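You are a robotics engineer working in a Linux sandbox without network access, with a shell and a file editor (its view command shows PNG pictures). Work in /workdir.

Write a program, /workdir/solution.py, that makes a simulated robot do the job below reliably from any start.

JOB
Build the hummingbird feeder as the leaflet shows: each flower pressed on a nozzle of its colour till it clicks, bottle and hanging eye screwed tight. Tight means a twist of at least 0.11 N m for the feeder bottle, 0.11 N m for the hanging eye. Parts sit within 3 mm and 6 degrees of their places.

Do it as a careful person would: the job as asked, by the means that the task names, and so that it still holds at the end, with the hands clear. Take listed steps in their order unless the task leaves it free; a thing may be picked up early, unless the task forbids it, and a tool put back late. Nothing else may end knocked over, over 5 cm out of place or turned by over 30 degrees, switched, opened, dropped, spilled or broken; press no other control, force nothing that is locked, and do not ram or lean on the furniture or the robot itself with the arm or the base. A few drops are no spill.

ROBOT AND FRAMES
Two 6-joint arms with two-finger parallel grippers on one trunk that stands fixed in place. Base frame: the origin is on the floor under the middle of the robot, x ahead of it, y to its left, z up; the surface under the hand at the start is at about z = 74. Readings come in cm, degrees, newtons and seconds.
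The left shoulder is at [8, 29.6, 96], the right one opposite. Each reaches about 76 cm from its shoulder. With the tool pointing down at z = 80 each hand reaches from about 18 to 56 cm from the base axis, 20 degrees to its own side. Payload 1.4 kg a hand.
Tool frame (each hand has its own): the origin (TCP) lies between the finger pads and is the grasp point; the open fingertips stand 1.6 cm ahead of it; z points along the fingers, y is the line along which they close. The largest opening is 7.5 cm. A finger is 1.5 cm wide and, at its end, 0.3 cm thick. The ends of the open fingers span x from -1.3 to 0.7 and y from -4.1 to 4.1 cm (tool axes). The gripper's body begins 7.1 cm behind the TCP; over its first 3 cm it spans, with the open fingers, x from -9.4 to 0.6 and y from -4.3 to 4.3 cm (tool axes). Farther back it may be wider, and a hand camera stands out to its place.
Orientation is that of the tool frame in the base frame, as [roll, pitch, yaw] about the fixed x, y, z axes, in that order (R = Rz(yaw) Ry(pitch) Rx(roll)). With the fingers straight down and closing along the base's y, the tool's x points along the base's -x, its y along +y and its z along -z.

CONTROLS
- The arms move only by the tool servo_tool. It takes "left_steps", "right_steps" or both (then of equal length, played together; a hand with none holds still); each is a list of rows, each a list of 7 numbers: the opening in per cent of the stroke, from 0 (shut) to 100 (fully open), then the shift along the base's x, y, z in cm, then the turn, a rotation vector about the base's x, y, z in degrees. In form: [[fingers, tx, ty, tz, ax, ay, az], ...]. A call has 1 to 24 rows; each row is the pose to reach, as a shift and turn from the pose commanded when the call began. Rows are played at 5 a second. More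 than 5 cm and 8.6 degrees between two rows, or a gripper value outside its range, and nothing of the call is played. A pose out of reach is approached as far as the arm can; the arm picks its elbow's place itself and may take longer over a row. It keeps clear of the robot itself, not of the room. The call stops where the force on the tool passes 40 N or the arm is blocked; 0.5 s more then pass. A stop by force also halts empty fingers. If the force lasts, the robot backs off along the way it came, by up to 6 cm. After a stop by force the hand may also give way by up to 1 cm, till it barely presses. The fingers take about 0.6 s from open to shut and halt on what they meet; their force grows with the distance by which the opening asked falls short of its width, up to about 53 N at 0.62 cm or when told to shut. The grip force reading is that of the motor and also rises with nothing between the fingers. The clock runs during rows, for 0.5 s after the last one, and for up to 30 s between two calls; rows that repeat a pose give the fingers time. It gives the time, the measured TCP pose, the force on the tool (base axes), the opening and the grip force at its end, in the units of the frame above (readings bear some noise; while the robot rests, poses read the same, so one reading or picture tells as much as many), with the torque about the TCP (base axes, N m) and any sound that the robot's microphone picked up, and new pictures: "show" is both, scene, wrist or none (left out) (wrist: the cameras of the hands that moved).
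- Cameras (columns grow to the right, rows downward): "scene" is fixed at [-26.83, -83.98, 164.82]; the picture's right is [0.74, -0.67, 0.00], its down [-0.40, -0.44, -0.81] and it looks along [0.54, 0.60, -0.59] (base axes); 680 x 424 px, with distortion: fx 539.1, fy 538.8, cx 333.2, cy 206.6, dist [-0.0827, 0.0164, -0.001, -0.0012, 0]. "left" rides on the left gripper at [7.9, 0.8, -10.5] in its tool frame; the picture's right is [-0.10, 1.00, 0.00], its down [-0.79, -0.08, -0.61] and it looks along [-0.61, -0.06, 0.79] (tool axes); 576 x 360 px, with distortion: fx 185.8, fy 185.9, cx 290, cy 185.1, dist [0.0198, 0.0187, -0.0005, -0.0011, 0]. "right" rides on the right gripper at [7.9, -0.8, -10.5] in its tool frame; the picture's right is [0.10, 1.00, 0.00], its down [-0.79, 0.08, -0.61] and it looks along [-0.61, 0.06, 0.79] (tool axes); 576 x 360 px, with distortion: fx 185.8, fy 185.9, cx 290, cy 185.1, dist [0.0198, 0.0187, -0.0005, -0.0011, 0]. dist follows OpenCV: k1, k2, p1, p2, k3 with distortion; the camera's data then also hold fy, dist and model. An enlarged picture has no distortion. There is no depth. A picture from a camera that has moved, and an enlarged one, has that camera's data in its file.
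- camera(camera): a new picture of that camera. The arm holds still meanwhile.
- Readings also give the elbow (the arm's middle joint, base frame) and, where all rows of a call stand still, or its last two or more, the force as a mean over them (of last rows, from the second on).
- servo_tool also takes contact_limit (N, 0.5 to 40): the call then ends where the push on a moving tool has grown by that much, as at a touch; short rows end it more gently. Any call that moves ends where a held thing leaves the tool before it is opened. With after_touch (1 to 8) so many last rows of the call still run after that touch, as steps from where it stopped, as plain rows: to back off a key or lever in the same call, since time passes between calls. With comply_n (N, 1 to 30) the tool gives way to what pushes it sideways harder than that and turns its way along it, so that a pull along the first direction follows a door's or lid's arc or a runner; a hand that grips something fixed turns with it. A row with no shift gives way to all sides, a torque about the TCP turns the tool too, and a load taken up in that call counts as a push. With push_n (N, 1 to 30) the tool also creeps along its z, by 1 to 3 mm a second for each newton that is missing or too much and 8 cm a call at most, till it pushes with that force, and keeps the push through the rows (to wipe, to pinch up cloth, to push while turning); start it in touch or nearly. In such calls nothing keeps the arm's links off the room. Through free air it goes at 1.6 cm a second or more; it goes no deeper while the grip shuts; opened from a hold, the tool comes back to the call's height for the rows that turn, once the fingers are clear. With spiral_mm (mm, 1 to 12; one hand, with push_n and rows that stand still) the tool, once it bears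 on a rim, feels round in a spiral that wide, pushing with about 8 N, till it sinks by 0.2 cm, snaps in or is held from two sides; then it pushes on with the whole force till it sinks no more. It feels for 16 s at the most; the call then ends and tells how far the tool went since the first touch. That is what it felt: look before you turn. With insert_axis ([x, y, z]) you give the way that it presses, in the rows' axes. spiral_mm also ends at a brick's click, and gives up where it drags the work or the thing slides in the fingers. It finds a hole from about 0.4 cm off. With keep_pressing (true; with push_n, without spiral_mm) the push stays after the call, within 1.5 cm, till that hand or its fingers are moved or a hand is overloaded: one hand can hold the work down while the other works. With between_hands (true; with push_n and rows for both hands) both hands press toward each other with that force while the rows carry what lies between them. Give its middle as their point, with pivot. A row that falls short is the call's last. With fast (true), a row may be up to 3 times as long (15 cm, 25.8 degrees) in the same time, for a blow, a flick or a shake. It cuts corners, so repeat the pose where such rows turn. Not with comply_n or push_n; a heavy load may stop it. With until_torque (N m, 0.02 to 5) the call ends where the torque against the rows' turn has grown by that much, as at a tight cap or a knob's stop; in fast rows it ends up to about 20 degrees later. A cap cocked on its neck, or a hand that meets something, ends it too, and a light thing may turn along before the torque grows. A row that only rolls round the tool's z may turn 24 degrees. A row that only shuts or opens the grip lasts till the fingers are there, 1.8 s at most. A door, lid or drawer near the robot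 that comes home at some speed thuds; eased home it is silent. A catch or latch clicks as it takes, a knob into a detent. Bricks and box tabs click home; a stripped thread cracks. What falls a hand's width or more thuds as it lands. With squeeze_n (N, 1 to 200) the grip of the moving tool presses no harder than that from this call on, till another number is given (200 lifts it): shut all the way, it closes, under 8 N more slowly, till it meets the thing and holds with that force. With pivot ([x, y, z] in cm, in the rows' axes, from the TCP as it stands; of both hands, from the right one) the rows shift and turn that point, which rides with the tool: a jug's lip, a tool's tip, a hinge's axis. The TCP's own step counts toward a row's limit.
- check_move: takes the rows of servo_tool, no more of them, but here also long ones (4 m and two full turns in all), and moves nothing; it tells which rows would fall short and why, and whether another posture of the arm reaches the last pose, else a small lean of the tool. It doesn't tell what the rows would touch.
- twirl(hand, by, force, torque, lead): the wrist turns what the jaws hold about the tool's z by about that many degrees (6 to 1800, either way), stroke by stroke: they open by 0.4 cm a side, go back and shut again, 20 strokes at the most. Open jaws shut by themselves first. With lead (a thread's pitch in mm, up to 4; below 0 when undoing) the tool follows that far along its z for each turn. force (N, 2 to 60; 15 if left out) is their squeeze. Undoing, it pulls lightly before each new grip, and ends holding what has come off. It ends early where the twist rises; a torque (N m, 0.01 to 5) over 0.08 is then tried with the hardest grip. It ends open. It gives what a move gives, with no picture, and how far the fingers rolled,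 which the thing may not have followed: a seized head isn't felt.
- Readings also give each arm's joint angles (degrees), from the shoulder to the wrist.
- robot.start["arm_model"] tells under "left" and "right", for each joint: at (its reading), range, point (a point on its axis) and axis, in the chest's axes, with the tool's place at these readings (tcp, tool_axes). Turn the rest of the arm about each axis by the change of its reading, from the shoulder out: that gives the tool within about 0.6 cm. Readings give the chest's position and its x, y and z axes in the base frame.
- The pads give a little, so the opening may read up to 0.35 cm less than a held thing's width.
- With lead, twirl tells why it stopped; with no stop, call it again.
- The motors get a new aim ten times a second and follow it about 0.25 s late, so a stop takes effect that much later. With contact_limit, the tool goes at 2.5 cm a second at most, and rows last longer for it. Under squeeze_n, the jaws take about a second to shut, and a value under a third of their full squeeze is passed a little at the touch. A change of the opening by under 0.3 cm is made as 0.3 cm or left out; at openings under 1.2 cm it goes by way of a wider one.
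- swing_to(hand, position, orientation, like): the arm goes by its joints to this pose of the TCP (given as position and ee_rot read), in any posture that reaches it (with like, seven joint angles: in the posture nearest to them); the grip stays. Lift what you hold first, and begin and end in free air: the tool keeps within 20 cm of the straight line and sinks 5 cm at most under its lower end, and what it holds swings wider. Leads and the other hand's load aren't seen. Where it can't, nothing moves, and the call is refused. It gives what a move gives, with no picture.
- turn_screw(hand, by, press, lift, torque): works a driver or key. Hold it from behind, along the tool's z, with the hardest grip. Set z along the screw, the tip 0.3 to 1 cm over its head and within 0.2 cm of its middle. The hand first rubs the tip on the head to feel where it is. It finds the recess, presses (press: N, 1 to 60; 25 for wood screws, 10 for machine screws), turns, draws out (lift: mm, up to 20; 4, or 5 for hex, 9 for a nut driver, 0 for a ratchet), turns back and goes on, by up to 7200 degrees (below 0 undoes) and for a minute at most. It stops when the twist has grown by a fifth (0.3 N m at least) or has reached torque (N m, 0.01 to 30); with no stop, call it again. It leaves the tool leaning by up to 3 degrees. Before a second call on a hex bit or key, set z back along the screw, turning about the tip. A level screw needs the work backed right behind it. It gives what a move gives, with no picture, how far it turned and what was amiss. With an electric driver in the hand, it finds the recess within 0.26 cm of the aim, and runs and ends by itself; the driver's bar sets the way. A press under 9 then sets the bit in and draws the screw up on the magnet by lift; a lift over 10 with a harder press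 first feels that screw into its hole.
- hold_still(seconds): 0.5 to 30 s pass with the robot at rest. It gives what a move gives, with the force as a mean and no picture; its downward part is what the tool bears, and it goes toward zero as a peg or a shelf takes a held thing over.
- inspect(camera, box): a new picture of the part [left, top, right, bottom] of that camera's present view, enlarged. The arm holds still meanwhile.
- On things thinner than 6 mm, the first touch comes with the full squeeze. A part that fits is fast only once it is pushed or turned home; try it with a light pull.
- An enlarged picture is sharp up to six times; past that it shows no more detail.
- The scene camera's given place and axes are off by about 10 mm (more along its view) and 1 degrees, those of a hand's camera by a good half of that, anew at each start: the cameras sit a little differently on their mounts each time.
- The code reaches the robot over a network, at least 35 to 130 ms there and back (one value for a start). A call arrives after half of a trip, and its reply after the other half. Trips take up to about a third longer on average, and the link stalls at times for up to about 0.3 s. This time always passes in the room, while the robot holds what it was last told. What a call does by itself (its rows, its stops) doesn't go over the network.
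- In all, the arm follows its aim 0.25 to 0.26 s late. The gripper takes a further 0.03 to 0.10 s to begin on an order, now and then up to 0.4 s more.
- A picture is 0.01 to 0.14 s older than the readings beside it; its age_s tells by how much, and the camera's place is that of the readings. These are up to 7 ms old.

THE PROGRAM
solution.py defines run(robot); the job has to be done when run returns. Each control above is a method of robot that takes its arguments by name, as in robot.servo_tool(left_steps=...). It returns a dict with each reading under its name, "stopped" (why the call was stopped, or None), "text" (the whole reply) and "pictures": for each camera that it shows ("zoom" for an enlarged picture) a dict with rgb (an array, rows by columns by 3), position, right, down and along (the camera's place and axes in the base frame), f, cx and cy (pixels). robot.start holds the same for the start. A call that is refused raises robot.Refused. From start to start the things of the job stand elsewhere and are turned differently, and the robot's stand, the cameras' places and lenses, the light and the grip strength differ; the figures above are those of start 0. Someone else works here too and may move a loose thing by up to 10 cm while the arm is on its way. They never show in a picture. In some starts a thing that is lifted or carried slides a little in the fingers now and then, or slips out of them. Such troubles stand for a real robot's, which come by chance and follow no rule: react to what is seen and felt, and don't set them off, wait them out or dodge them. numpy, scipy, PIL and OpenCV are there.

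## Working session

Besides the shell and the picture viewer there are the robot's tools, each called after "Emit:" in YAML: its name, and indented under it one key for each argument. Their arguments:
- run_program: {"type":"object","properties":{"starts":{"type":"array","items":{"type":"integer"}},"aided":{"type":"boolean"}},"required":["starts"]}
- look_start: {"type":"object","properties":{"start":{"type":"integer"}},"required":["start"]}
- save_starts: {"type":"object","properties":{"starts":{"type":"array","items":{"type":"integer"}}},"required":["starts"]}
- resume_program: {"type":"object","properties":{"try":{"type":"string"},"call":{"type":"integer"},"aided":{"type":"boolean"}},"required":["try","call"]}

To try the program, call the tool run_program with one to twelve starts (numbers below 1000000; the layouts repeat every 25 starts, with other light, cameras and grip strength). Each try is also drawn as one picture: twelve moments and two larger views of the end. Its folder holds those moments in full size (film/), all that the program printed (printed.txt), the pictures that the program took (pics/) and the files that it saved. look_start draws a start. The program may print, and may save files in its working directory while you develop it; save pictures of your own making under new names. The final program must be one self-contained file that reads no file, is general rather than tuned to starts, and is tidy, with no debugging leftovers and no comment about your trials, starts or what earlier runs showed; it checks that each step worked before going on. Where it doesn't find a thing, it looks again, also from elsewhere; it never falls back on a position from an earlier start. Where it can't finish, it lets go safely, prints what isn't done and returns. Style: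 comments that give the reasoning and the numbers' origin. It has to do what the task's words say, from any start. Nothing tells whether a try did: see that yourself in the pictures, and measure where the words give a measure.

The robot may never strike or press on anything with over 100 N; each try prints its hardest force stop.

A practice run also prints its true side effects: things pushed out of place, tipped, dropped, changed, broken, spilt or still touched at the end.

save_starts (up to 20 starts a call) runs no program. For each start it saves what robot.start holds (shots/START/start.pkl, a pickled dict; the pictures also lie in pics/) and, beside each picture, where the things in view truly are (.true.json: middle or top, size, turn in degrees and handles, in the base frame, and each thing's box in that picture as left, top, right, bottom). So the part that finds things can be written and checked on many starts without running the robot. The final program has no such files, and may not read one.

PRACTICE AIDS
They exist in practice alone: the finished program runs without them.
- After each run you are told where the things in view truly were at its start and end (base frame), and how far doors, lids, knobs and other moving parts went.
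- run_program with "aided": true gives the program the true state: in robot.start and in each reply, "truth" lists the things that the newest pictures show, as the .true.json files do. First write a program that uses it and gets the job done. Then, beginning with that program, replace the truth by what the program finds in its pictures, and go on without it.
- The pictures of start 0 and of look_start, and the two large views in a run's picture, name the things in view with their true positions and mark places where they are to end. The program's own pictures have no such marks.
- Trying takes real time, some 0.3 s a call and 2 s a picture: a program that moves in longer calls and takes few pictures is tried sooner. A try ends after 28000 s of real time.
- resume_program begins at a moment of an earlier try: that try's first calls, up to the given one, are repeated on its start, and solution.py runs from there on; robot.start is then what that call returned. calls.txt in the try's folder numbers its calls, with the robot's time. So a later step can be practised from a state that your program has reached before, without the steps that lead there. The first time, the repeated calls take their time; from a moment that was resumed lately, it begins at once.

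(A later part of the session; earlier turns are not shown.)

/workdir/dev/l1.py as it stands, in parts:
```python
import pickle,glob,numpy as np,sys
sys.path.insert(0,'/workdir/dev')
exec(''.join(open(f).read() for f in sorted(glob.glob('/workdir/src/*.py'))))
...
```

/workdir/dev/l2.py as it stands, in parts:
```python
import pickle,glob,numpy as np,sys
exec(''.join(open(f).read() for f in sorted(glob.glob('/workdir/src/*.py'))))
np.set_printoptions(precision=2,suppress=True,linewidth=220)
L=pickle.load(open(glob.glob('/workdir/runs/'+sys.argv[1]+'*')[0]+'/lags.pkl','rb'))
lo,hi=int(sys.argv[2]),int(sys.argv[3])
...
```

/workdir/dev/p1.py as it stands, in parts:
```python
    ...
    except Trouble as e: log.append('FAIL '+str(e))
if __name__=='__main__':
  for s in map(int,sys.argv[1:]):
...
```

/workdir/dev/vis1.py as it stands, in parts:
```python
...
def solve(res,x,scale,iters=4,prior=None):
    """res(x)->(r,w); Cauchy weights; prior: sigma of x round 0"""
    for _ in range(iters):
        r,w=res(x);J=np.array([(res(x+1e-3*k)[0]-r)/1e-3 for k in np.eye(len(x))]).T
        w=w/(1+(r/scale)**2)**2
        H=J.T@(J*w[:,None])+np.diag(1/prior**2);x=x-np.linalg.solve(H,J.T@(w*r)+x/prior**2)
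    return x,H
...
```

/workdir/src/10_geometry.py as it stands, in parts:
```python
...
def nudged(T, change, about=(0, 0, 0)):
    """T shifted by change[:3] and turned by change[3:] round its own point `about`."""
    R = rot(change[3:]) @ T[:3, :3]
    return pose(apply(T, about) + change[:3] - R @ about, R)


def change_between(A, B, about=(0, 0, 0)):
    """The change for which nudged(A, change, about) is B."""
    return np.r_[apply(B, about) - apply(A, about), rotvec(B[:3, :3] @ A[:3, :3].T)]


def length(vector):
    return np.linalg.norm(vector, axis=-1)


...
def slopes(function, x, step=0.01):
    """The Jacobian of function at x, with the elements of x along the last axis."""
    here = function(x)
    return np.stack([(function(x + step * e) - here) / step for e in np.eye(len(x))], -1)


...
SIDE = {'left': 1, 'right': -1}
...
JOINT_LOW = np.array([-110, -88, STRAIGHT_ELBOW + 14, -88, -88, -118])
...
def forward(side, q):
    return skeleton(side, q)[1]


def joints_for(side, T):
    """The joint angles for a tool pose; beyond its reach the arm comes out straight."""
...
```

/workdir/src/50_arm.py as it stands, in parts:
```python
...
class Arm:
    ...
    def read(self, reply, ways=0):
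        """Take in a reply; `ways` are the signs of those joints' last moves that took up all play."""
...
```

Emit:
run_program:
  starts: [83]
  aided: true

```text
start 83: the program ran to its end; ended at 39 s after 34 calls; force stops 0; side effects: none; picture: runs/033_start83/film.png
truly, at the start (base frame, cm): feeder basin middle [60.8, -3.9, 76.7], turned -176.0 degrees; feeder cover middle [54.4, 16.6, 74.9], turned 69.0 degrees; rain hood middle [58.7, -23.7, 75.7], turned -90.0 degrees; ant cup middle [29.8, -33.6, 75.0], turned 44.0 degrees; yellow feeder flower middle [68.9, 8.9, 75.0], turned -8.0 degrees; white feeder flower middle [32.4, 31.2, 75.0], turned 135.0 degrees; yellow feeder flower middle [23.5, 31.1, 75.0], turned 162.0 degrees; white feeder flower middle [48.1, 47.3, 75.0], turned -146.0 degrees; yellow feeder flower middle [41.8, 5.3, 75.0], turned 110.0 degrees; white feeder flower middle [52.1, 38.1, 75.0], turned 31.0 degrees; feeder bottle middle [41.9, -7.1, 76.8], turned -52.0 degrees; hanging eye middle [39.6, -45.7, 74.9], turned -89.0 degrees; table football ball middle [50.7, -43.7, 76.3], turned 100.0 degrees; small wooden dish middle [51.1, -44.0, 75.4], turned -68.0 degrees
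truly, at the end (base frame, cm): feeder basin middle [60.8, -3.9, 76.7], turned -176.0 degrees; feeder cover middle [54.4, 16.6, 74.9], turned 69.0 degrees; rain hood middle [58.7, -23.7, 75.7], turned -90.0 degrees; ant cup middle [29.8, -33.6, 75.0], turned 44.0 degrees; yellow feeder flower middle [68.9, 8.9, 75.0], turned -8.0 degrees; white feeder flower middle [32.4, 31.2, 75.0], turned 135.0 degrees; yellow feeder flower middle [23.5, 31.1, 75.0], turned 162.0 degrees; white feeder flower middle [48.1, 47.3, 75.0], turned -146.0 degrees; yellow feeder flower middle [41.8, 5.3, 75.0], turned 110.0 degrees; white feeder flower middle [52.1, 38.1, 75.0], turned 31.0 degrees; feeder bottle middle [41.9, -7.1, 76.8], turned -52.0 degrees; hanging eye middle [39.6, -45.7, 74.9], turned -89.0 degrees; table football ball middle [50.7, -43.7, 76.3], turned 100.0 degrees; small wooden dish middle [51.1, -44.0, 75.4], turned -68.0 degrees
{'position': array([ 29.46, -26.36,  99.13]), 'right': array([-0.25,  0.97, -0.  ]), 'down': array([0.8 , 0.21, 0.56]), 'along': array([ 0.54,  0.14, -0.83]), 'f': 185.8, 'cx': 290.0, 'cy': 185.1, 'fy': 185.9, 'dist': array([ 0.02,  0.02, -0.  , -0.  ,  0.  ]), 'model': 'radial', 'age_s': 0.031} ['stopped', 'text', 'taken', 'truth', 'pictures']
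stat {'servo_tool': [26.0, 29.0], 'hold_still': [6.0, 6.0], 'camera': [2.0, 2.0]} real 36
```

```bash
cd /workdir; cut -c1-420 runs/033_start83/log.txt
```

```text
54 J [10.3 59.3 44.3 57.4 90.9 -0.6] ik-J [ -0.01  -0.02   0.     0.   -91.8    1.18] pos [58.78, -20.73, 85.41] [-178.9, 19.0, -169.1]
54 J [10.6 60.1 43.5 55.5 88.7 -0.9] ik-J [  0.04   0.09  -0.1    0.14 -87.46   1.79] pos [59.55, -19.64, 85.18] [179.1, 20.8, -168.4]
54 J [10.1 58.7 42.6 54.1 87.5 -2. ] ik-J [ -0.02  -0.09   0.21  -0.15 -84.97   4.02] pos [60.79, -19.67, 87.11] [178.4, 24.7, -167.7]
54 J [13.3 55.3 43.7 56.6 90.8  0.5] ik-J [  0.04  -0.11   0.15  -0.13 -91.67  -1.09] pos [59.34, -17.56, 89.46] [-179.4, 24.5, -167.3]
54 J [ 8.7 58.8 45.8 58.7 92.3  0.2] ik-J [ -0.01   0.07  -0.13   0.08 -94.68  -0.48] pos [58.0, -22.73, 85.04] [-177.7, 16.7, -171.6]
54 J [ 8.7 57.5 43.5 58.2 88.6 -0.1] ik-J [ -0.03  -0.04   0.12  -0.08 -87.16   0.22] pos [59.19, -21.47, 87.36] [178.6, 20.8, -171.2]
54 J [11.7 62.2 39.2 57.  88.2 -1.8] ik-J [  0.03   0.05  -0.1    0.09 -86.41   3.54] pos [60.07, -18.38, 85.39] [178.9, 21.6, -166.4]
54 J [10.  59.3 42.2 56.4 90.5  1.6] ik-J [ -0.     0.14  -0.23   0.2  -91.04  -3.17] pos [60.03, -20.51, 86.53] [179.9, 22.0, -171.7]
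54 J [ 7.2 57.9 40.  58.  93.4  0.3] ik-J [  0.05  -0.07   0.12  -0.14 -96.84  -0.62] pos [60.94, -23.99, 88.91] [-176.7, 24.2, -173.1]
54 J [ 9.1 59.4 41.3 58.7 88.   1. ] ik-J [  0.02  -0.09   0.12  -0.07 -85.99  -2.05] pos [59.45, -20.75, 86.78] [177.6, 20.6, -172.0]
54 J [ 8.4 57.7 43.1 57.7 90.3 -0.1] ik-J [  0.06   0.02   0.04  -0.05 -90.65   0.23] pos [59.65, -22.13, 87.41] [-179.6, 21.5, -171.4]
54 J [10.1 61.1 46.5 56.6 90.5  0.9] ik-J [  0.05  -0.    -0.06   0.07 -91.06  -1.82] pos [57.78, -20.82, 82.78] [-179.7, 15.8, -170.8]
   [14] {'seconds': 0.5} z 82.66 F [-4.4, -1.0, 0.9] T [0.02, 0.03, 0.02] gap 7.5 0.1
still [10.1, 61.2, 0.0, 46.5, 56.6, 90.5, 0.9] [57.75, -20.83, 82.66] [-179.7, 15.7, -170.8] [-0.01, 0.0, 96.01] [[1.0, 0.0, 0.0], [0.0, 1.0, 0.0], [0.0, 0.0, 1.0]]
   [15] {'seconds': 0.5} z 82.65 F [-4.6, -1.1, 1.2] T [0.0, 0.03, 0.05] gap 7.5 0.1
still [10.1, 61.2, 0.0, 46.5, 56.6, 90.5, 0.9] [57.75, -20.83, 82.65] [-179.7, 15.6, -170.8] [-0.01, 0.0, 96.01] [[1.0, 0.0, 0.0], [0.0, 1.0, 0.0], [0.0, 0.0, 1.0]]
   [16] {'seconds': 0.5} z 82.65 F [-4.0, -1.4, 1.6] T [-0.01, 0.04, 0.02] gap 7.5 0.1
still [10.1, 61.2, 0.0, 46.5, 56.6, 90.5, 0.9] [57.75, -20.83, 82.65] [-179.7, 15.6, -170.8] [-0.01, 0.0, 96.01] [[1.0, 0.0, 0.0], [0.0, 1.0, 0.0], [0.0, 0.0, 1.0]]
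{'position': array([ 47.61, -23.22,  90.7 ]), 'right': array([-0.25,  0.97, -0.03]), 'down': array([0.57, 0.17, 0.8 ]), 'along': array([ 0.78,  0.18, -0.6 ]), 'f': 185.8, 'cx': 290.0, 'cy': 185.1, 'fy': 185.9, 'dist': array([ 0.02,  0.02, -0.  , -0.  ,  0.  ]), 'model': 'radial', 'age_s': 0.029} ['stopped', 'text', 'taken', 'truth', 'pictures']
32 J [10.3 22.3 96.9 61.9 90.6 -0.4] ik-J [ -0.04   0.    -0.09  -0.01 -91.21   0.84] pos [37.06, -24.59, 89.8] [-179.4, -1.0, -169.3]
32 J [10.5 23.7 96.  59.6 88.6 -0.6] ik-J [  0.    -0.1    0.09   0.02 -87.19   1.2 ] pos [38.1, -23.68, 89.19] [178.6, 0.7, -168.9]
32 J [10.5 21.2 94.9 57.7 87.5 -1.5] ik-J [ -0.04   0.1   -0.05   0.01 -85.04   3.03] pos [39.74, -23.16, 90.83] [177.7, 6.2, -168.0]
32 J [13.2 18.1 97.  60.4 90.6  0.2] ik-J [ -0.03  -0.06   0.07  -0.11 -91.22  -0.47] pos [37.63, -22.76, 91.83] [-179.4, 4.6, -167.1]
32 J [ 8.8 22.1 98.5 63.  92.3  0. ] ik-J [ -0.    -0.07   0.1   -0.03 -94.6    0.  ] pos [35.89, -26.05, 89.46] [-177.7, -3.6, -171.2]
32 J [ 8.5 20.5 95.6 62.1 88.4 -0.1] ik-J [ -0.     0.     0.     0.09 -86.8    0.2 ] pos [37.78, -24.79, 91.19] [178.4, 1.7, -171.4]
32 J [11.8 24.6 92.7 61.1 88.1 -1.6] ik-J [ -0.03   0.08  -0.03   0.09 -86.26   3.13] pos [38.96, -22.71, 89.93] [178.2, 1.5, -166.7]
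32 J [10.  22.  96.2 60.1 90.7  1.8] ik-J [ -0.02   0.05  -0.08   0.05 -91.45  -3.58] pos [38.17, -24.42, 90.04] [-179.3, 1.7, -171.8]
32 J [ 7.3 20.3 94.3 61.1 93.6  0.3] ik-J [ -0.06   0.03  -0.03  -0.07 -97.13  -0.64] pos [39.25, -26.78, 91.75] [-176.5, 4.4, -173.1]
32 J [ 9.1 22.8 93.1 62.6 88.1  1. ] ik-J [ -0.03  -0.07   0.11  -0.07 -86.23  -1.97] pos [38.59, -24.17, 90.9] [178.1, 1.5, -171.9]
32 J [ 8.2 21.4 94.1 62.3 90.5 -0.3] ik-J [ -0.01  -0.09   0.01  -0.03 -91.09   0.61] pos [38.56, -25.51, 91.31] [-179.4, 2.3, -171.5]
32 J [10.2 24.5 98.2 60.8 90.3  1.1] ik-J [ -0.01  -0.01   0.06  -0.04 -90.63  -2.19] pos [36.45, -24.54, 88.1] [-179.6, -3.5, -170.9]
   [31] {'seconds': 0.5} z 88.1 F [0.5, -0.2, 0.4] T [-0.03, 0.01, 0.04] gap 7.5 0.0
still [10.2, 24.5, 0.0, 98.3, 60.8, 90.3, 1.1] [36.44, -24.54, 88.1] [-179.6, -3.5, -170.9] [-0.01, 0.0, 96.01] [[1.0, 0.0, 0.0], [0.0, 1.0, 0.0], [0.0, 0.0, 1.0]]
   [32] {'seconds': 0.5} z 88.09 F [0.0, -0.7, 1.1] T [-0.02, 0.03, 0.04] gap 7.5 0.0
still [10.2, 24.5, 0.0, 98.3, 60.8, 90.3, 1.1] [36.43, -24.53, 88.09] [-179.6, -3.5, -170.9] [-0.01, 0.0, 96.01] [[1.0, 0.0, 0.0], [0.0, 1.0, 0.0], [0.0, 0.0, 1.0]]
   [33] {'seconds': 0.5} z 88.09 F [0.7, 0.0, 1.4] T [-0.04, 0.05, 0.04] gap 7.5 0.1
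still [10.2, 24.5, 0.0, 98.3, 60.8, 90.3, 1.1] [36.42, -24.53, 88.09] [-179.6, -3.6, -170.9] [-0.01, 0.0, 96.01] [[1.0, 0.0, 0.0], [0.0, 1.0, 0.0], [0.0, 0.0, 1.0]]
{'position': array([ 29.46, -26.36,  99.13]), 'right': array([-0.25,  0.97, -0.  ]), 'down': array([0.8 , 0.21, 0.56]), 'along': array([ 0.54,  0.14, -0.83]), 'f': 185.8, 'cx': 290.0, 'cy': 185.1, 'fy': 185.9, 'dist': array([ 0.02,  0.02, -0.  , -0.  ,  0.  ]), 'model': 'radial', 'age_s': 0.031} ['stopped', 'text', 'taken', 'truth', 'pictures']
stat {'servo_tool': [26.0, 29.0], 'hold_still': [6.0, 6.0], 'camera': [2.0, 2.0]} real 36
```

```bash
cd /workdir; cat > dev/l3.py <<'E'
import pickle,glob,numpy as np,sys,re
exec(''.join(open(f).read() for f in sorted(glob.glob('/workdir/src/*.py'))))
np.set_printoptions(precision=2,suppress=True,linewidth=220)
def load():
    D=[]
    for r in sorted(glob.glob('/workdir/runs/030*')):
        L=pickle.load(open(r+'/lags.pkl','rb')); txt=open(r+'/log.txt').read()
        bad=min([int(m) for m in re.findall(r'\[(\d+)\] servo_tool (?:stopped|None \{.[a-z]+ hand out)',txt)]+[9999])
        for side in SIDE:
            S=[x for x in L if x[1]==side and x[0]<bad]; seq=[]
            P=np.array([np.diag([.6,.25])**2]*6); cmd=None; raw=None; q0=None
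            for n,_,q,c,aim,ways,slack,push,who in S:
                ways=np.zeros(6)+ways
                if cmd is None: raw=forward(side,c); moved=100
                else: raw=nudged(raw,change_between(forward(side,cmd),forward(side,c))); moved=length(q-q0)
                P[:,1,1]+=min(.2,.01*moved+.02)**2
                old=c-ways*slack
                cmd=c.copy()
                if push is None:
                    for j in np.flatnonzero(ways):
                        e=np.array([1,ways[j]]); s=cmd[j]-q[j]-ways[j]*slack[j]
                        P[j][0,0]+=.02**2+max(0,abs(s)-.7)**2
                        g=P[j]@e/(e@P[j]@e+.01); cmd[j]-=g[0]*s; P[j]-=np.outer(g,e@P[j])
                seq.append((n,q,raw,ways,push,who,old,moved,q0)); q0=q
            D.append((r[-2:],side,seq))
    return D
def err(side,q,pred,ways): return forward(side,np.where(ways,pred,q))[:3,3]-forward(side,q)[:3,3]
def report(E,label):
    print(label,' | '.join(f"{k} n{len(v)} rms{np.sqrt((np.array(v)**2).mean(0))} p95 {np.percentile(length(np.array(v)),95):.2f}" for k,v in sorted(E.items())))
def kind(push,who,prev): return {'travel':'travel'}.get(who) or ('settle1' if who=='settle' and prev!='settle' else 'settle2' if who=='settle' else 'descend' if who=='slide' and push==0 and prev=='settle' else None)
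def new(D,sc=.06,sr=.05,sj=.1,dq=.004,dq0=.02,ds=.01,ds0=.02,smax=.2,s0=.25,back=0,outl=4,show=False):
    E={}
    for r,side,seq in D:
        d=np.zeros(6); slack=np.array([.42,.8,.55,.35,.35,.45]); mean=slack.copy(); P=np.diag([.4]*3+[.8]*3+[s0]*6)**2; prev=''
        for n,q,raw,ways,push,who,old,moved,q0 in seq:
            T=nudged(raw,d); c=joints_for(side,T); J=slopes(lambda x:change_between(T,forward(side,x)),np.clip(c,JOINT_LOW-3,200)) if 0 else slopes(lambda x:change_between(forward(side,q),forward(side,x)),q)
            keep=np.exp(-back*moved); slack=mean+keep*(slack-mean); P[6:]*=keep; P[:,6:]*=keep
            P[6:,6:]+=np.eye(6)*(min(smax,ds*moved+ds0)**2 if not back else (1-keep**2)*s0**2+ds0**2)
            P[:6,:6]+=J@J.T*min(.4,dq*moved+dq0)**2
            k=kind(push,who,prev); prev=who
            if k: E.setdefault(k,[]).append(err(side,q,c-ways*slack,ways))
            if push is None:
                H=np.c_[np.eye(6),-J*ways]
                y=change_between(T,forward(side,q+ways*slack))
                R=np.diag([sc]*3+[sr]*3)**2+(J*np.where(ways,sj,1.5*slack)**2)@J.T
                S=H@P@H.T+R; m=y@np.linalg.solve(S,y)
                if m>outl**2: P[:6,:6]+=np.outer(y,y)*(1-outl**2/m); S=H@P@H.T+R
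                G=P@H.T@np.linalg.inv(S); x=G@y; P=P-G@H@P
                d=change_between(raw,nudged(T,x[:6])); slack=np.clip(slack+x[6:],.1,1.8)
        if show: print(r,side,slack)
    return E
if __name__=='__main__':
    D=load(); pickle.dump(D,open('/tmp/D.pkl','wb')); E={}
    for r,side,seq in D:
        prev=''
        for n,q,raw,ways,push,who,old,moved,q0 in seq:
            k=kind(push,who,prev); prev=who
            if k: E.setdefault(k,[]).append(err(side,q,old,ways))
    report(E,'old')
    report(new(D,show=True),'new')
    for kw in (dict(sc=.12),dict(sj=.15),dict(dq=.01),dict(dq=.002),dict(ds=.003,ds0=.01,smax=.1),dict(back=.01),dict(back=.003),dict(dq0=.05),dict(outl=10)): report(new(D,**kw),str(kw))
E
OMP_NUM_THREADS=1 python3 dev/l3.py
```

```text
old descend n106 rms[0.12 0.07 0.21] p95 0.42 | settle1 n135 rms[0.19 0.21 0.27] p95 0.75 | settle2 n430 rms[0.15 0.14 0.27] p95 0.69 | travel n305 rms[0.29 0.25 0.4 ] p95 1.10
75 left [0.42 1.01 0.42 0.85 0.5  0.44]
75 right [0.29 0.68 0.23 0.58 0.2  0.4 ]
77 left [0.74 1.07 0.53 0.43 0.4  0.36]
77 right [0.18 0.8  0.35 0.15 0.29 0.41]
79 left [0.16 0.53 0.22 0.4  0.1  0.45]
79 right [0.31 1.04 0.89 0.2  0.18 0.28]
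80 left [0.16 0.68 0.5  0.36 0.1  0.45]
80 right [0.26 0.95 0.23 0.1  0.19 0.2 ]
82 left [0.23 1.04 0.58 0.39 0.35 0.57]
82 right [0.2  0.84 0.27 0.62 0.17 0.22]
83 left [0.54 0.86 0.37 0.15 0.45 0.26]
83 right [0.46 0.53 0.35 0.38 0.55 0.21]
new descend n106 rms[0.12 0.07 0.22] p95 0.44 | settle1 n135 rms[0.15 0.16 0.24] p95 0.57 | settle2 n430 rms[0.13 0.13 0.23] p95 0.58 | travel n305 rms[0.18 0.16 0.29] p95 0.60
{'sc': 0.12} descend n106 rms[0.12 0.07 0.22] p95 0.44 | settle1 n135 rms[0.15 0.16 0.23] p95 0.55 | settle2 n430 rms[0.12 0.12 0.22] p95 0.54 | travel n305 rms[0.17 0.16 0.28] p95 0.58
{'sj': 0.15} descend n106 rms[0.12 0.07 0.21] p95 0.44 | settle1 n135 rms[0.15 0.16 0.24] p95 0.57 | settle2 n430 rms[0.12 0.12 0.23] p95 0.56 | travel n305 rms[0.18 0.16 0.28] p95 0.60
{'dq': 0.01} descend n106 rms[0.12 0.07 0.22] p95 0.45 | settle1 n135 rms[0.16 0.17 0.24] p95 0.58 | settle2 n430 rms[0.13 0.13 0.23] p95 0.57 | travel n305 rms[0.18 0.17 0.28] p95 0.60
{'dq': 0.002} descend n106 rms[0.12 0.07 0.22] p95 0.44 | settle1 n135 rms[0.15 0.16 0.23] p95 0.54 | settle2 n430 rms[0.13 0.13 0.23] p95 0.57 | travel n305 rms[0.18 0.16 0.28] p95 0.62
{'ds': 0.003, 'ds0': 0.01, 'smax': 0.1} descend n106 rms[0.12 0.07 0.22] p95 0.44 | settle1 n135 rms[0.15 0.16 0.22] p95 0.54 | settle2 n430 rms[0.13 0.13 0.23] p95 0.59 | travel n305 rms[0.18 0.16 0.27] p95 0.59
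{'back': 0.01} descend n106 rms[0.12 0.07 0.22] p95 0.43 | settle1 n135 rms[0.15 0.16 0.23] p95 0.55 | settle2 n430 rms[0.13 0.13 0.23] p95 0.57 | travel n305 rms[0.17 0.17 0.24] p95 0.56
{'back': 0.003} descend n106 rms[0.12 0.07 0.22] p95 0.43 | settle1 n135 rms[0.15 0.16 0.23] p95 0.53 | settle2 n430 rms[0.13 0.13 0.23] p95 0.57 | travel n305 rms[0.17 0.16 0.26] p95 0.55
{'dq0': 0.05} descend n106 rms[0.13 0.07 0.22] p95 0.45 | settle1 n135 rms[0.16 0.16 0.24] p95 0.58 | settle2 n430 rms[0.13 0.13 0.23] p95 0.56 | travel n305 rms[0.18 0.16 0.28] p95 0.63
{'outl': 10} descend n106 rms[0.12 0.07 0.21] p95 0.43 | settle1 n135 rms[0.15 0.16 0.24] p95 0.57 | settle2 n430 rms[0.12 0.12 0.23] p95 0.55 | travel n305 rms[0.18 0.16 0.27] p95 0.60
```

```bash
cd /workdir; sed -i 's/slack=np.array(\[.42,.8,.55,.35,.35,.45\]); mean/slack=np.array([.3,.85,.42,.38,.28,.35]); mean/; s/P\[:6,:6\]+=J@J.T\*min(.4,dq\*moved+dq0)\*\*2/P[:6,:6]+=np.eye(6)*(dq*moved+dq0)**2/' dev/l3.py; cat > /tmp/t.py <<'E'
import sys; sys.path.insert(0,'/workdir/dev')
from l3 import *
D=pickle.load(open('/tmp/D.pkl','rb')); base=dict(sc=.12,sj=.15,back=.01,dq=.002,dq0=.02,outl=100,ds0=0)
for kw in ({},dict(outl=4),dict(dq=.001),dict(dq=.0005,dq0=.01),dict(back=.02),dict(back=.04),dict(s0=.18),dict(s0=.35),dict(sc=.08,sj=.12),dict(sr=.12),dict(ds0=.03)): report(new(D,**{**base,**kw}),str(kw))
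E
OMP_NUM_THREADS=1 python3 /tmp/t.py
```

```text
{} descend n106 rms[0.11 0.07 0.21] p95 0.43 | settle1 n135 rms[0.15 0.16 0.23] p95 0.52 | settle2 n430 rms[0.13 0.13 0.28] p95 0.58 | travel n305 rms[0.16 0.14 0.2 ] p95 0.52
{'outl': 4} descend n106 rms[0.12 0.07 0.21] p95 0.43 | settle1 n135 rms[0.14 0.16 0.23] p95 0.52 | settle2 n430 rms[0.12 0.12 0.22] p95 0.55 | travel n305 rms[0.16 0.14 0.23] p95 0.51
{'dq': 0.001} descend n106 rms[0.12 0.07 0.21] p95 0.42 | settle1 n135 rms[0.14 0.15 0.22] p95 0.51 | settle2 n430 rms[0.13 0.13 0.3 ] p95 0.58 | travel n305 rms[0.16 0.14 0.19] p95 0.49
{'dq': 0.0005, 'dq0': 0.01} descend n106 rms[0.12 0.07 0.21] p95 0.42 | settle1 n135 rms[0.14 0.15 0.23] p95 0.50 | settle2 n430 rms[0.14 0.13 0.33] p95 0.58 | travel n305 rms[0.16 0.13 0.18] p95 0.47
{'back': 0.02} descend n106 rms[0.11 0.07 0.21] p95 0.41 | settle1 n135 rms[0.15 0.16 0.23] p95 0.52 | settle2 n430 rms[0.13 0.13 0.27] p95 0.58 | travel n305 rms[0.16 0.14 0.2 ] p95 0.51
{'back': 0.04} descend n106 rms[0.11 0.07 0.21] p95 0.41 | settle1 n135 rms[0.15 0.16 0.23] p95 0.51 | settle2 n430 rms[0.13 0.13 0.27] p95 0.58 | travel n305 rms[0.16 0.14 0.2 ] p95 0.50
{'s0': 0.18} descend n106 rms[0.11 0.07 0.21] p95 0.44 | settle1 n135 rms[0.14 0.16 0.22] p95 0.49 | settle2 n430 rms[0.13 0.13 0.29] p95 0.61 | travel n305 rms[0.16 0.14 0.2 ] p95 0.52
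{'s0': 0.35} descend n106 rms[0.12 0.07 0.21] p95 0.42 | settle1 n135 rms[0.15 0.16 0.23] p95 0.54 | settle2 n430 rms[0.13 0.13 0.27] p95 0.59 | travel n305 rms[0.16 0.14 0.2 ] p95 0.51
{'sc': 0.08, 'sj': 0.12} descend n106 rms[0.12 0.07 0.21] p95 0.43 | settle1 n135 rms[0.15 0.16 0.23] p95 0.54 | settle2 n430 rms[0.13 0.13 0.27] p95 0.59 | travel n305 rms[0.16 0.14 0.2 ] p95 0.53
{'sr': 0.12} descend n106 rms[0.11 0.07 0.21] p95 0.43 | settle1 n135 rms[0.15 0.16 0.23] p95 0.51 | settle2 n430 rms[0.13 0.13 0.28] p95 0.58 | travel n305 rms[0.16 0.14 0.2 ] p95 0.51
{'ds0': 0.03} descend n106 rms[0.12 0.07 0.21] p95 0.42 | settle1 n135 rms[0.15 0.16 0.23] p95 0.52 | settle2 n430 rms[0.13 0.13 0.28] p95 0.58 | travel n305 rms[0.16 0.14 0.2 ] p95 0.52
```

```bash
cd /workdir; python3 - <<'E'
import re,glob,numpy as np,collections
D=collections.defaultdict(list)
for f in glob.glob('runs/030*/log.txt'):
    for m in re.finditer(r'fit\[(\d+)\] (\w+) ([a-z ]+) n(\d+) q([\d.]+) s([\d.]+)',open(f).read()):
        if '80' in f and int(m[1])>487 or '77' in f and int(m[1])>67 or '79' in f and int(m[1])>600: continue
        n=int(m[4])
        if n: D[('scene' if m[2]=='scene' else 'hand',m[3],'<30' if n<30 else '<100' if n<100 else '>100')].append(float(m[5]))
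for k in sorted(D):
    v=np.array(D[k])
    if len(v)>4: print(k,len(v),np.histogram(v,[0,.15,.25,.36,.45,.55,.7,1.01])[0])
E
```

```text
('hand', 'ant cup', '<100') 35 [ 0  0  0  2  5 22  6]
('hand', 'ant cup', '<30') 9 [1 0 0 1 1 1 5]
('hand', 'ant cup', '>100') 50 [ 0  0  0  0  0 17 33]
('hand', 'basin', '<100') 19 [ 0  0  0  0  0  2 17]
('hand', 'basin', '>100') 292 [  3   0   0   0  15  91 183]
('hand', 'bottle', '<100') 92 [ 1  0  0  1  2  6 82]
('hand', 'bottle', '<30') 17 [ 1  0  1  1  0  4 10]
('hand', 'bottle', '>100') 37 [ 5  0  0  0  0  3 29]
('hand', 'cover', '>100') 287 [  0   0   0   2   4  28 253]
('hand', 'dish', '<100') 16 [0 0 0 1 1 8 6]
('hand', 'fingers', '>100') 24 [ 0  0  0  0  0  6 18]
('hand', 'hanging eye', '<100') 109 [  1   0   0   0   0   8 100]
('hand', 'hanging eye', '<30') 5 [0 0 0 1 1 2 1]
('hand', 'hanging eye', '>100') 13 [0 0 0 0 0 5 8]
('hand', 'hood', '<100') 113 [  0   1   0   3   6   1 102]
('hand', 'hood', '<30') 6 [1 0 1 0 0 0 4]
('hand', 'hood', '>100') 36 [ 0  0  0  0  3  0 33]
('hand', 'white flower', '<100') 349 [  4   4  11   2   5  28 295]
('hand', 'white flower', '<30') 21 [ 1  0  0  0  1  4 15]
('hand', 'white flower', '>100') 81 [ 6  2  0  0  1 32 40]
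('hand', 'yellow flower', '<100') 488 [  2   4   1   5  10  64 402]
('hand', 'yellow flower', '<30') 28 [ 3  2  0  3  2  3 15]
('hand', 'yellow flower', '>100') 127 [ 3  2  4  0  3 30 85]
('scene', 'ant cup', '>100') 36 [ 0  0  0  0  0  1 35]
('scene', 'basin', '<100') 6 [0 0 0 0 0 0 6]
('scene', 'basin', '>100') 197 [  0   0   0   2   4  58 133]
('scene', 'bottle', '<100') 37 [ 0  0  0  0  0  1 36]
('scene', 'bottle', '>100') 29 [ 0  0  0  0  0  2 27]
('scene', 'cover', '>100') 184 [  0   0   0   0   1   0 183]
('scene', 'dish', '>100') 19 [0 2 3 1 9 4 0]
('scene', 'hanging eye', '<100') 37 [ 0  0  0  0  0  2 35]
('scene', 'hanging eye', '<30') 6 [0 0 0 0 0 0 6]
('scene', 'hood', '>100') 59 [ 0  0  0  0  0  0 59]
('scene', 'white flower', '<100') 147 [  0   0   1   1   6   6 133]
('scene', 'white flower', '<30') 16 [ 0  0  0  0  0  2 14]
('scene', 'white flower', '>100') 30 [ 0  0  0  0  0  1 29]
('scene', 'yellow flower', '<100') 214 [  0   3   4   1   5  15 186]
('scene', 'yellow flower', '<30') 17 [ 1  1  2  0  0  2 11]
('scene', 'yellow flower', '>100') 96 [ 0  0  0  0  0  2 94]
```

```bash
cd /workdir; cp -r src /workdir/dev/src_030; cat dev/ed.py; ls runs/030_start80/pics | sed -n '200,204p'; ls runs/030_start80/pics | wc -l; cat dev/rp.py; cat dev/off.py; python3 - <<'E'
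import json,glob
for f in sorted(glob.glob('/workdir/shots/*/pics/000_scene.true.json'),key=lambda f:int(f.split('/')[3]))[:14]:
    t=json.load(open(f)); t=t if isinstance(t,list) else t.get('things',t)
    print(f.split('/')[3],[(x['name'],x['centre'][:2]) for x in t if not any(k in x['name'] for k in('feeder','hood','cup','eye'))])
E
```

```text
def edit(p,*pairs):
    p='/workdir/'+p; s=open(p).read()
    for a,b in pairs:
        assert s.count(a)==1,(p,a,s.count(a))
        s=s.replace(a,b)
    open(p,'w').write(s)
def between(p,a,b,new):
    p='/workdir/'+p; s=open(p).read(); assert s.count(a)==1,(p,a,s.count(a)); i=s.index(a); j=s.index(b,i+1) if b else len(s)
    open(p,'w').write(s[:i]+new+s[j:])
1075_zoom.png
1076_zoom.json
1076_zoom.png
1077_zoom.json
1077_zoom.png
1318
from core import *
import json,os
def shots(run):
    d=glob.glob(f'/workdir/runs/{run}*')[0]; S=pickle.load(open(d+'/shots.pkl','rb'))
    files=sorted((f for f in glob.glob(d+'/pics/*.png') if not os.path.basename(f).startswith('000')),key=lambda f:int(os.path.basename(f).split('_')[0]))
    calls=[int(l.split()[0]) for l in open(d+'/calls.txt') if l.split()[-1] in('camera','inspect')]
    m=dict(zip(calls[::-1],files[::-1]))
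    for s in S: s['file']=m.get(s['n']); s['run']=run
    return S
_c={}
def view_for(s):
    if _c.get('f')!=s['file']:
        p=json.load(open(s['file'][:-3]+'json')); p['rgb']=cv2.imread(s['file'])[...,::-1].copy(); _c.update(f=s['file'],v=view_of(p))
    _c['v'].T=s['C']; return _c['v']
ALL['dish']=DISH
def refit(s,**k):
    v=view_for(s); return v,Fit(v,ALL[s['name']].solids,s['about'],s['expected'],s['doubt'],others_of(s))
def show(S,cols=6,size=260):
    ims=[]
    for s in S:
        v,f=refit(s); ims.append(crop(v,f,size,f"{s['run'][-2:]} {s['n']} {s['cam'][0]} {s['quality']:.2f}>{f.quality:.2f} n{f.count} s{f.surprise:.1f}"))
    mont(ims,cols,'/workdir/pics/a.png')
from core import *
exec(open('/workdir/dev/harness.py').read()); exec(open('/workdir/dev/h2.py').read())
def offline(cp,cls):
    S=pickle.load(open(cp,'rb')); st=dict(pictures=S['pictures'])
    for side in SIDE: st.update({side+'_torque':[0,0,0],side+'_ee_rot':[180,0,180],side+'_position':[30,20*SIDE[side],96],side+'_finger_gap':7.5})
    job=cls(type('R',(),dict(start=st))); restore(job,S); return job
0 []
1 []
2 [('table football ball', [55.7, -38.2]), ('small wooden dish', [55.7, -38.7])]
3 []
4 []
5 [('table football ball', [54.6, -37.1]), ('small wooden dish', [54.9, -37.5])]
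6 []
7 [('folded yellow t-shirt', [47.5, 77.5])]
8 [('table football ball', [50.7, -43.7]), ('small wooden dish', [51.1, -44.0])]
9 [('table football ball', [44.5, -46.5]), ('small wooden dish', [44.8, -46.9])]
10 []
11 []
```

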